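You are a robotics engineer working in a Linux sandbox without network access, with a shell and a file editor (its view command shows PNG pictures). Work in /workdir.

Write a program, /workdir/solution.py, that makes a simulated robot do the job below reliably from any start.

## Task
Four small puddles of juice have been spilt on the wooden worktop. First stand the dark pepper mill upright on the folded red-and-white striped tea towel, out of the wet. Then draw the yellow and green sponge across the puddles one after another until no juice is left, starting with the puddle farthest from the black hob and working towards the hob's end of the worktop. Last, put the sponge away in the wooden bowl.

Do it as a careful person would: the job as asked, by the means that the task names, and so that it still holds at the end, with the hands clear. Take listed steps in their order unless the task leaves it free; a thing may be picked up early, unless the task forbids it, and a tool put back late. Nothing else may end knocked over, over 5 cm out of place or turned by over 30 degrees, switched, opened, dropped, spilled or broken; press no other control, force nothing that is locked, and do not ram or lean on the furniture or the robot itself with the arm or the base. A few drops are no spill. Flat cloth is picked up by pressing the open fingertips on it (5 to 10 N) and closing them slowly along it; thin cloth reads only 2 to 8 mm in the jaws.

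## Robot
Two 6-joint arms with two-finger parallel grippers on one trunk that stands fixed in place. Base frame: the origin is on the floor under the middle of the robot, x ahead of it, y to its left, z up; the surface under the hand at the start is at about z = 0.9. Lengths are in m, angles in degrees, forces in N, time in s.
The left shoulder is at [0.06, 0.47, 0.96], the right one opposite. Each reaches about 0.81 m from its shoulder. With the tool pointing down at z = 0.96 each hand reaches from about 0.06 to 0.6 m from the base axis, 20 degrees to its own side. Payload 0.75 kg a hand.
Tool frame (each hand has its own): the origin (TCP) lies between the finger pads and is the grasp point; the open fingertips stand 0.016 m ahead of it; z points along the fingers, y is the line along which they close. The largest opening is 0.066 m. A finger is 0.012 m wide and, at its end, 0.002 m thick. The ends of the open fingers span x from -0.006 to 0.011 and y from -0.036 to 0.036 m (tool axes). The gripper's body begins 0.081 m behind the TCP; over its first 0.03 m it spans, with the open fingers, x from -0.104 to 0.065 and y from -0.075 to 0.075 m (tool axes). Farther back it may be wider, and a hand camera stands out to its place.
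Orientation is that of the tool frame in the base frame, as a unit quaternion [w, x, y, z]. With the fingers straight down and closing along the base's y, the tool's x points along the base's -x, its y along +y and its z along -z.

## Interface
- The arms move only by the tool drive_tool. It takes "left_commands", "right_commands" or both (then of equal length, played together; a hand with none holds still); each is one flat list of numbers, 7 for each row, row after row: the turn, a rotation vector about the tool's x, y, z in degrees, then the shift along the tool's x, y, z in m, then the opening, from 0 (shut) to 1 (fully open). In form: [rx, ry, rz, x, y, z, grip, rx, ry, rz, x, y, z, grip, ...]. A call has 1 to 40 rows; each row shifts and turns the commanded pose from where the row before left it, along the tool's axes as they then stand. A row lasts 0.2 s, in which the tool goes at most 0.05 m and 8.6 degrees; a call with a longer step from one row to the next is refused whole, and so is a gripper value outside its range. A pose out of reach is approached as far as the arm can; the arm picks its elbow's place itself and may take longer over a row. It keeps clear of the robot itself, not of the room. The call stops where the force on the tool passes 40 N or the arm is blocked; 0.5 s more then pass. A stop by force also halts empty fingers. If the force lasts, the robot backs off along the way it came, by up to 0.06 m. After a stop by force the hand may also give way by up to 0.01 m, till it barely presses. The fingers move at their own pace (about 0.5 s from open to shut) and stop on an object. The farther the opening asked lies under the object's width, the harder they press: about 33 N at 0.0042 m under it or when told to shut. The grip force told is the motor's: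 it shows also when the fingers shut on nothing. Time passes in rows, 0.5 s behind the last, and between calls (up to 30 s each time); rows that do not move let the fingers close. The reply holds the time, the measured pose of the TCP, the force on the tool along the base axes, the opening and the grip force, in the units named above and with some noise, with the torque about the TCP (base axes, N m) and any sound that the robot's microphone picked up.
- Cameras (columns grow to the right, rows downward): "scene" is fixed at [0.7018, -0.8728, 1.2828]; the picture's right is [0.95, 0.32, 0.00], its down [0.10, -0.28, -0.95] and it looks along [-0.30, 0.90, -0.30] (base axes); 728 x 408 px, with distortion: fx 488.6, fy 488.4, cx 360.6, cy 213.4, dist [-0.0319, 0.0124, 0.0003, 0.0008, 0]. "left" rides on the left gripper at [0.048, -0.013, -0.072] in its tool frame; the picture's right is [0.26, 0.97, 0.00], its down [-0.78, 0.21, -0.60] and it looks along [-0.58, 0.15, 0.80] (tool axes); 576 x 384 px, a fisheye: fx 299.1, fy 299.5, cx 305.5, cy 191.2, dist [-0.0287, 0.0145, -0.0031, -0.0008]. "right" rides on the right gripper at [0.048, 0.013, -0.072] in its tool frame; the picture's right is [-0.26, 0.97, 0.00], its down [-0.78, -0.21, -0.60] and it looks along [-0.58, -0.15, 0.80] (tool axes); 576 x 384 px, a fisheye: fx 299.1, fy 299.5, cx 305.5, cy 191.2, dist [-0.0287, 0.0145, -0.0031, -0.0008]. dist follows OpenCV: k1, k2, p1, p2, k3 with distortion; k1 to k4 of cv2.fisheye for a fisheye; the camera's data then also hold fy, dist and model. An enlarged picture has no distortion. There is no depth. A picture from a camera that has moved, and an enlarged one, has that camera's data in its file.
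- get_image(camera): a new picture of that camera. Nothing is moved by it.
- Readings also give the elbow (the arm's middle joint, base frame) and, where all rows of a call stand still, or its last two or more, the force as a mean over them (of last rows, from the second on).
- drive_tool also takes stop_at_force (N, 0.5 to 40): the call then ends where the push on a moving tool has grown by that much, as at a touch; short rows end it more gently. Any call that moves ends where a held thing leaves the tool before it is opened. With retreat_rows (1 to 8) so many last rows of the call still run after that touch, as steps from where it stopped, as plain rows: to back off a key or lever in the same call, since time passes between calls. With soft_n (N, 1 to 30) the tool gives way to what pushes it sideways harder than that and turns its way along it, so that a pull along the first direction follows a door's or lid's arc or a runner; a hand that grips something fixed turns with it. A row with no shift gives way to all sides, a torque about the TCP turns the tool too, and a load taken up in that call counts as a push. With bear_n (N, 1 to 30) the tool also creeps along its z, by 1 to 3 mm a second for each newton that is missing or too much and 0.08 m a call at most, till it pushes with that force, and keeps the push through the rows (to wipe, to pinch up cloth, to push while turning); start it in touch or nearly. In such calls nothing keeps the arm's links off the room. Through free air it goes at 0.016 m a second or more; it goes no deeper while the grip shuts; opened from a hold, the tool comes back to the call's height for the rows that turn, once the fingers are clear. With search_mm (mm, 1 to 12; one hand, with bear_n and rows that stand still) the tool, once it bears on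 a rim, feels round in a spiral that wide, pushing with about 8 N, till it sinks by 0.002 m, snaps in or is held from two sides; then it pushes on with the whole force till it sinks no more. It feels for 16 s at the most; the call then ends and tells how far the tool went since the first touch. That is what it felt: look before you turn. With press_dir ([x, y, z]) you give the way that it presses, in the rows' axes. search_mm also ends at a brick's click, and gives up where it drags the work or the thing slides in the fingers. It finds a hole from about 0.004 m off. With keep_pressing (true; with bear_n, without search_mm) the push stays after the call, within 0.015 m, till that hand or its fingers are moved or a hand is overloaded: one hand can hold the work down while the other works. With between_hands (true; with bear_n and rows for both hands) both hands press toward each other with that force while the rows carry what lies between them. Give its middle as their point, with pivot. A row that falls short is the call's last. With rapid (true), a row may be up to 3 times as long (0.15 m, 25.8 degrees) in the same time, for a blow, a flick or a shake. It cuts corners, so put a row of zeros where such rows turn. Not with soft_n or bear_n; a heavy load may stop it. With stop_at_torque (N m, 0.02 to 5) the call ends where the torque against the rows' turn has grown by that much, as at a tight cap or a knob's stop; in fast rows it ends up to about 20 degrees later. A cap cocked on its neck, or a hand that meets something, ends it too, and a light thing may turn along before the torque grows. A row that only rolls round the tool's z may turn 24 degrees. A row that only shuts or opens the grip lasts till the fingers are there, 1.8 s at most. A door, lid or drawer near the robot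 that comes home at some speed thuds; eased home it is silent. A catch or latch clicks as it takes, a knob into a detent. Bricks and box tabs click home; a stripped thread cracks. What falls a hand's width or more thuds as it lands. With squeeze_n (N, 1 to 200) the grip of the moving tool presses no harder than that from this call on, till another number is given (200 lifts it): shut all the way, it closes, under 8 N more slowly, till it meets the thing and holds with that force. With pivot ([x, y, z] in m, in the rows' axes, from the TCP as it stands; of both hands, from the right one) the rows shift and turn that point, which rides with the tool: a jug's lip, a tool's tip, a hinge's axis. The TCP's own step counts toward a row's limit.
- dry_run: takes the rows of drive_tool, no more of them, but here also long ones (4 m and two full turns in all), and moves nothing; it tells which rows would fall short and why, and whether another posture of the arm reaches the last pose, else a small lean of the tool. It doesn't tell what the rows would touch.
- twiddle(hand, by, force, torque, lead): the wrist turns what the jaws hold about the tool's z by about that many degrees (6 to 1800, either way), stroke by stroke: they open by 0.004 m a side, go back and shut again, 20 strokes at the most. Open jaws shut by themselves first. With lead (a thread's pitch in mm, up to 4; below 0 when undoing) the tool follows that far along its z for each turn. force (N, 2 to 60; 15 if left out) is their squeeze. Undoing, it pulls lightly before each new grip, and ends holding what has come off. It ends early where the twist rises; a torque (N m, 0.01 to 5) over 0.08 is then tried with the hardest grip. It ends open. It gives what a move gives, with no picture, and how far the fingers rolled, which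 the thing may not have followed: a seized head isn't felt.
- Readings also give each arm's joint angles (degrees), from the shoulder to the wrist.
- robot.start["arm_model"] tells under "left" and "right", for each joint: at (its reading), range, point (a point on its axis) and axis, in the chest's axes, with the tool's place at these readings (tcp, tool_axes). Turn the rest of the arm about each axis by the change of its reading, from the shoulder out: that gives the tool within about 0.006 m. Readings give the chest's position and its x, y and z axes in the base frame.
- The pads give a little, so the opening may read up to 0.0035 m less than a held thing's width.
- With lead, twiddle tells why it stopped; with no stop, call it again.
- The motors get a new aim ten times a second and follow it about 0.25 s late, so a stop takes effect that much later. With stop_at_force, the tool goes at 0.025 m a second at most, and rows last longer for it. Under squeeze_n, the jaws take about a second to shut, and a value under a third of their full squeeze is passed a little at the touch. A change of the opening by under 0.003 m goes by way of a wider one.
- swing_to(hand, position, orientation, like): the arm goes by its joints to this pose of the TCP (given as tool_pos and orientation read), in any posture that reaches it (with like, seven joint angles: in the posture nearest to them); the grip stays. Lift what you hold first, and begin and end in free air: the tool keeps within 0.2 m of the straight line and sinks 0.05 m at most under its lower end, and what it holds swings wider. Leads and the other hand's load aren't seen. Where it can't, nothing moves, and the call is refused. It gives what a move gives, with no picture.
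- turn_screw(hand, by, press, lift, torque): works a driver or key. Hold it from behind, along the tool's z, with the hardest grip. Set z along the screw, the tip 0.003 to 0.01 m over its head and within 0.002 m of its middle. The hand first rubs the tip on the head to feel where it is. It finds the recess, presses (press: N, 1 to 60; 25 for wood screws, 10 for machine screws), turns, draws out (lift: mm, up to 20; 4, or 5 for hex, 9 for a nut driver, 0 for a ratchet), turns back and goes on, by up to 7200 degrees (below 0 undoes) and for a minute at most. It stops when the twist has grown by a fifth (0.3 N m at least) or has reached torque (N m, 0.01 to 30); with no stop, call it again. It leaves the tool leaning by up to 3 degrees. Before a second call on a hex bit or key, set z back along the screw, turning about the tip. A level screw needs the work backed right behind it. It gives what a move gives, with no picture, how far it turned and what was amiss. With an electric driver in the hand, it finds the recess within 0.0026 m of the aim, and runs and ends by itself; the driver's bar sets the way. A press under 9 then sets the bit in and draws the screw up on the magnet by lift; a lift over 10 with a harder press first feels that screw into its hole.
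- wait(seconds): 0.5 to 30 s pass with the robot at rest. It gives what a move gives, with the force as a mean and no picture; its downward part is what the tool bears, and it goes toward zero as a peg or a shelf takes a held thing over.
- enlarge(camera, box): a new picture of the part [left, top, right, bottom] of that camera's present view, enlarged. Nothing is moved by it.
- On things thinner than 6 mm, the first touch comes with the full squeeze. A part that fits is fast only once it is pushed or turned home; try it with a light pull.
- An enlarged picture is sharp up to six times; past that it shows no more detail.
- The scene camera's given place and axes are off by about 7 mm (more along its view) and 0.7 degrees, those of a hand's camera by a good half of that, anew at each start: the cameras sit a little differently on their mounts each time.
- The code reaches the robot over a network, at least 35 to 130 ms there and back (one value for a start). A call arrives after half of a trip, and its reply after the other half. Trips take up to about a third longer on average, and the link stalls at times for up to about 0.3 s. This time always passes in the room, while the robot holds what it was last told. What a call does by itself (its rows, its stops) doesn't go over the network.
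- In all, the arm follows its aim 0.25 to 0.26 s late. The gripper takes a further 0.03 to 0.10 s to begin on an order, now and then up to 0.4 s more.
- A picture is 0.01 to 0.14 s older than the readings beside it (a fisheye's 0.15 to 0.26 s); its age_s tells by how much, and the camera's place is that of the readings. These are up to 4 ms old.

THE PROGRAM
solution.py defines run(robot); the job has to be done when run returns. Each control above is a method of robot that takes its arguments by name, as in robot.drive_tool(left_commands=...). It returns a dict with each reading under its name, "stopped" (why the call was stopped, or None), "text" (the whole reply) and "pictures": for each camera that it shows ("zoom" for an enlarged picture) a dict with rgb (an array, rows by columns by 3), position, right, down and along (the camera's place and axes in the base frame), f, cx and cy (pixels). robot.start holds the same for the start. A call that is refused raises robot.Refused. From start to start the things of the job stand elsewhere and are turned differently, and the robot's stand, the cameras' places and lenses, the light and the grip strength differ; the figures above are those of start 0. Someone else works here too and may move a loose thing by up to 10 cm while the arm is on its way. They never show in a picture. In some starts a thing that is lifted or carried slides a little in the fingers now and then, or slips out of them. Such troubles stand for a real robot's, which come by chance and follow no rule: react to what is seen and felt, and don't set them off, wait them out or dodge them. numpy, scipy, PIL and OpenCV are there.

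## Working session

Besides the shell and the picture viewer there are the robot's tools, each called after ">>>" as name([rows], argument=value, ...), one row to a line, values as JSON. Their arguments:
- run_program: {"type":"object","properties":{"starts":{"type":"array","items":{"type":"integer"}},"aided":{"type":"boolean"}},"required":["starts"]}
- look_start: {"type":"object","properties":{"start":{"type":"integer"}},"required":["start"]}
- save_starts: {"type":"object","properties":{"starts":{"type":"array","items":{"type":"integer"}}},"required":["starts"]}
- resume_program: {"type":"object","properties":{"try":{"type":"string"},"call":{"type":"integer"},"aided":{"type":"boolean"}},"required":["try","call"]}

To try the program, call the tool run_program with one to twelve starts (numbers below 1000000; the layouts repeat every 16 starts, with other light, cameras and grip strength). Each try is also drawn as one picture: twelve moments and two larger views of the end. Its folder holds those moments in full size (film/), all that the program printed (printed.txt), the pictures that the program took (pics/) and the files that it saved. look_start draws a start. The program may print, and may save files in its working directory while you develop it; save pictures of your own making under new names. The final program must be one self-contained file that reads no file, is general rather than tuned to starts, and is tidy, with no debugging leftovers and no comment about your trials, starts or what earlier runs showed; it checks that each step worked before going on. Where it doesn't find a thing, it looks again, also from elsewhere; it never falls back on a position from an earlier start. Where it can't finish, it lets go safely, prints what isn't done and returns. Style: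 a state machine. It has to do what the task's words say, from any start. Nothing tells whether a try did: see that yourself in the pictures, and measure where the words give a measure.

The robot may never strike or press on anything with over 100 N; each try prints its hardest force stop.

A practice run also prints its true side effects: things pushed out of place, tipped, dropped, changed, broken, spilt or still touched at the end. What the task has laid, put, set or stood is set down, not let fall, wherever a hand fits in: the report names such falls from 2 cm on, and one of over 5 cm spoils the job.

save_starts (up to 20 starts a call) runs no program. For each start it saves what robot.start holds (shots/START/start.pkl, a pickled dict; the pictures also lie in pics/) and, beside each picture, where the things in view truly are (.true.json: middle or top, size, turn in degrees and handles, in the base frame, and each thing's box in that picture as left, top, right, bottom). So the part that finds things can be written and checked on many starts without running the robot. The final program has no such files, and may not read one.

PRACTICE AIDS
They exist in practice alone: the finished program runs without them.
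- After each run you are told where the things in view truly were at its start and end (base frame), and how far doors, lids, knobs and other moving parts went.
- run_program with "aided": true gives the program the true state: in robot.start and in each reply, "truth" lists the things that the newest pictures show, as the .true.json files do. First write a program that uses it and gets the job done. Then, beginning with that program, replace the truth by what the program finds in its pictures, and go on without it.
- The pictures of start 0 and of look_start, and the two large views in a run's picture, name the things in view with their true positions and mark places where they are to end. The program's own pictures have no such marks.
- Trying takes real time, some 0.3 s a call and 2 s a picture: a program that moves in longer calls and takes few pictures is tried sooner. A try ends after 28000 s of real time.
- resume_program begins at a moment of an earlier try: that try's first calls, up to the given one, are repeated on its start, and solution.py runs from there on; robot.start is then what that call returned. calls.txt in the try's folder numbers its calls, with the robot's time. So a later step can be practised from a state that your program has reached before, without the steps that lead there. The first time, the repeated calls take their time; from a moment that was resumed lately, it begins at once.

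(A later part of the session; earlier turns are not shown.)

View /workdir/w/a.png

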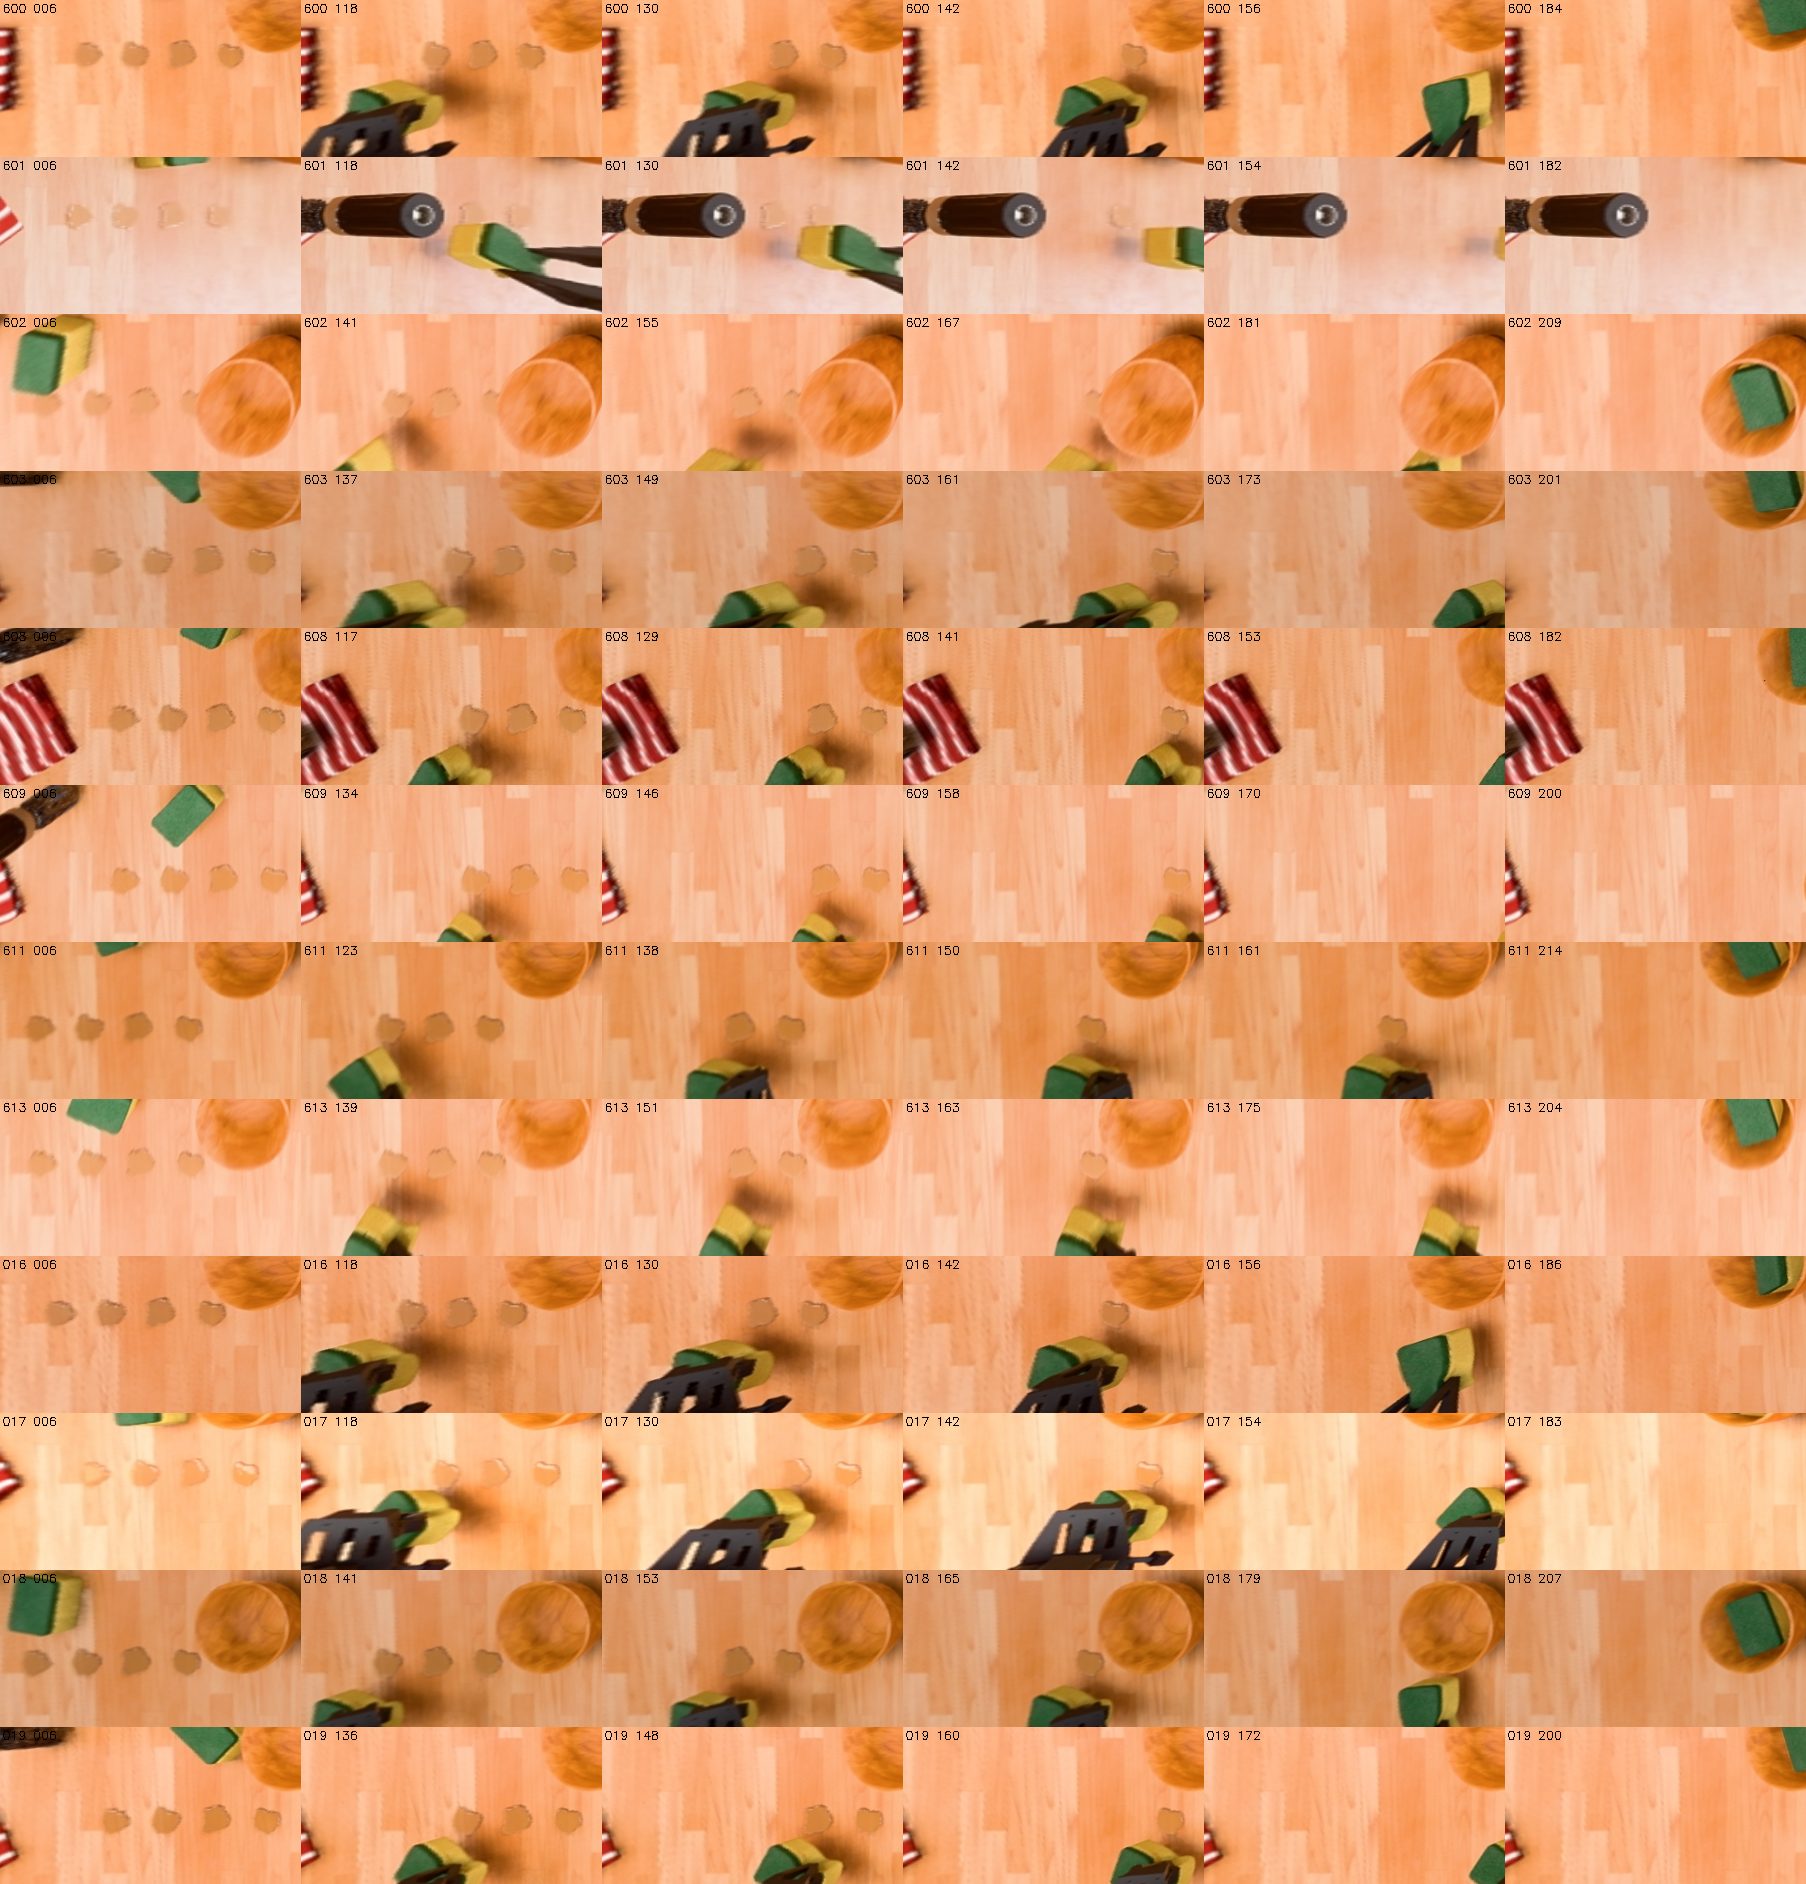

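View /workdir/w/b.png

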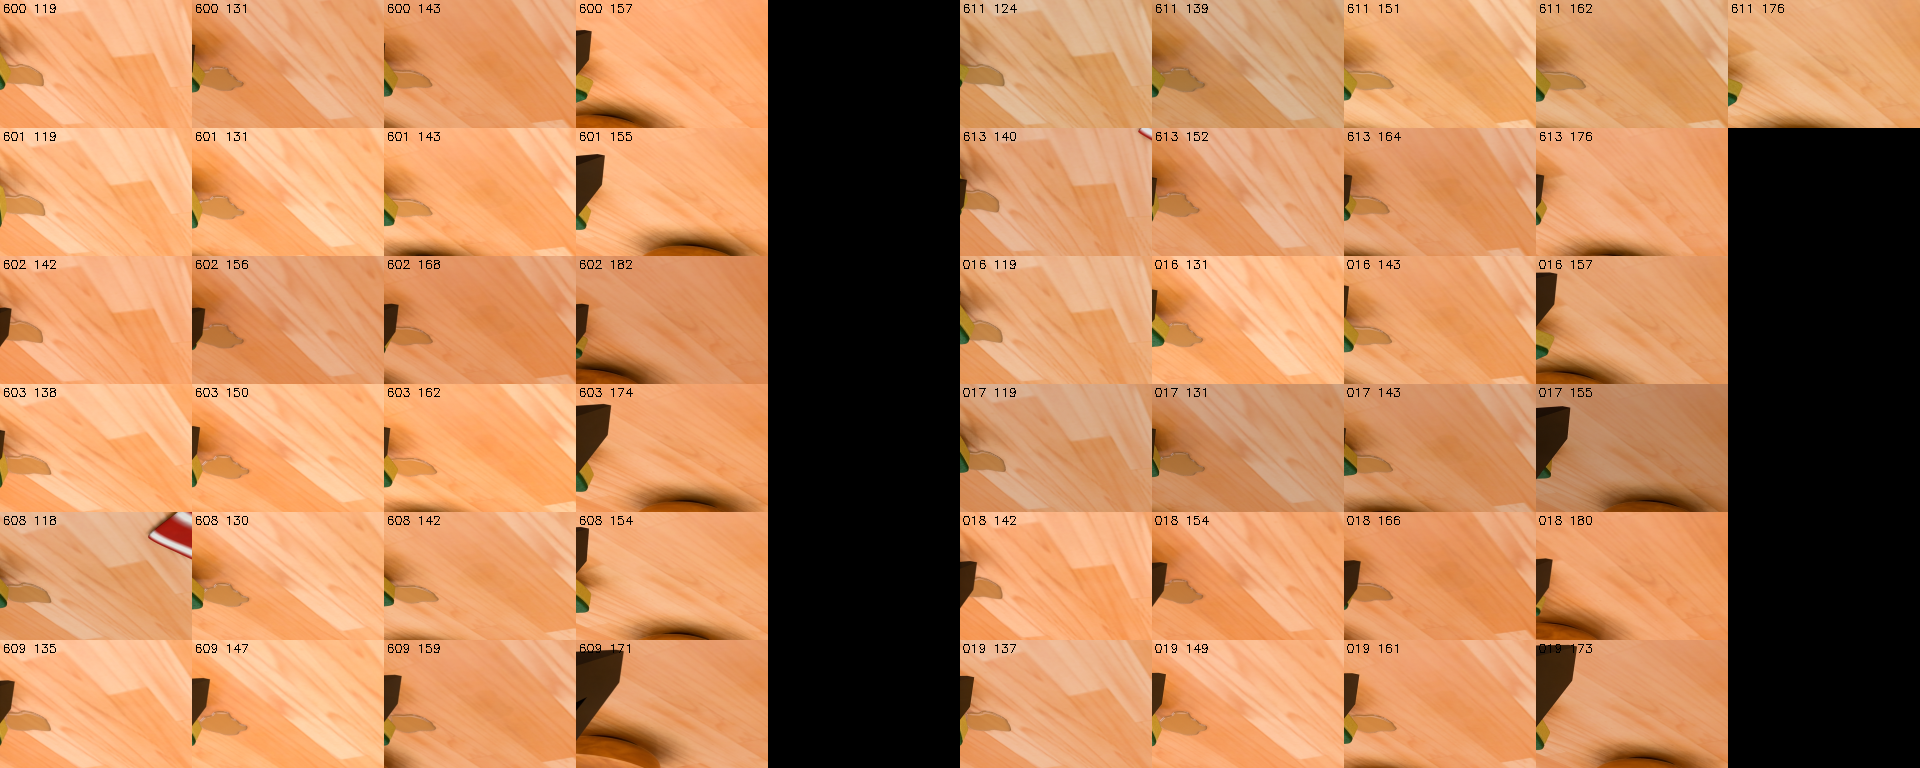

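View /workdir/w/c.png

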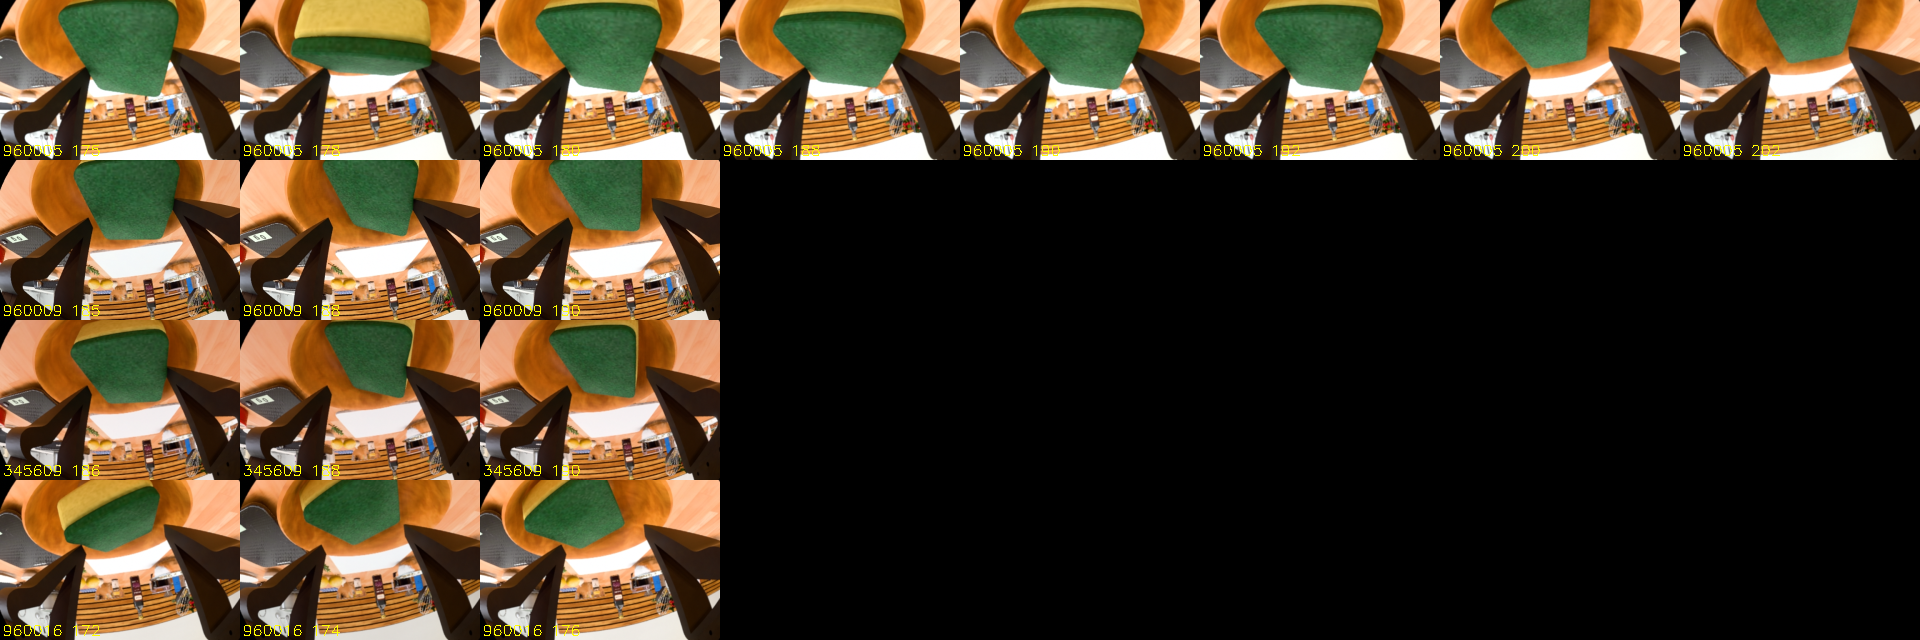

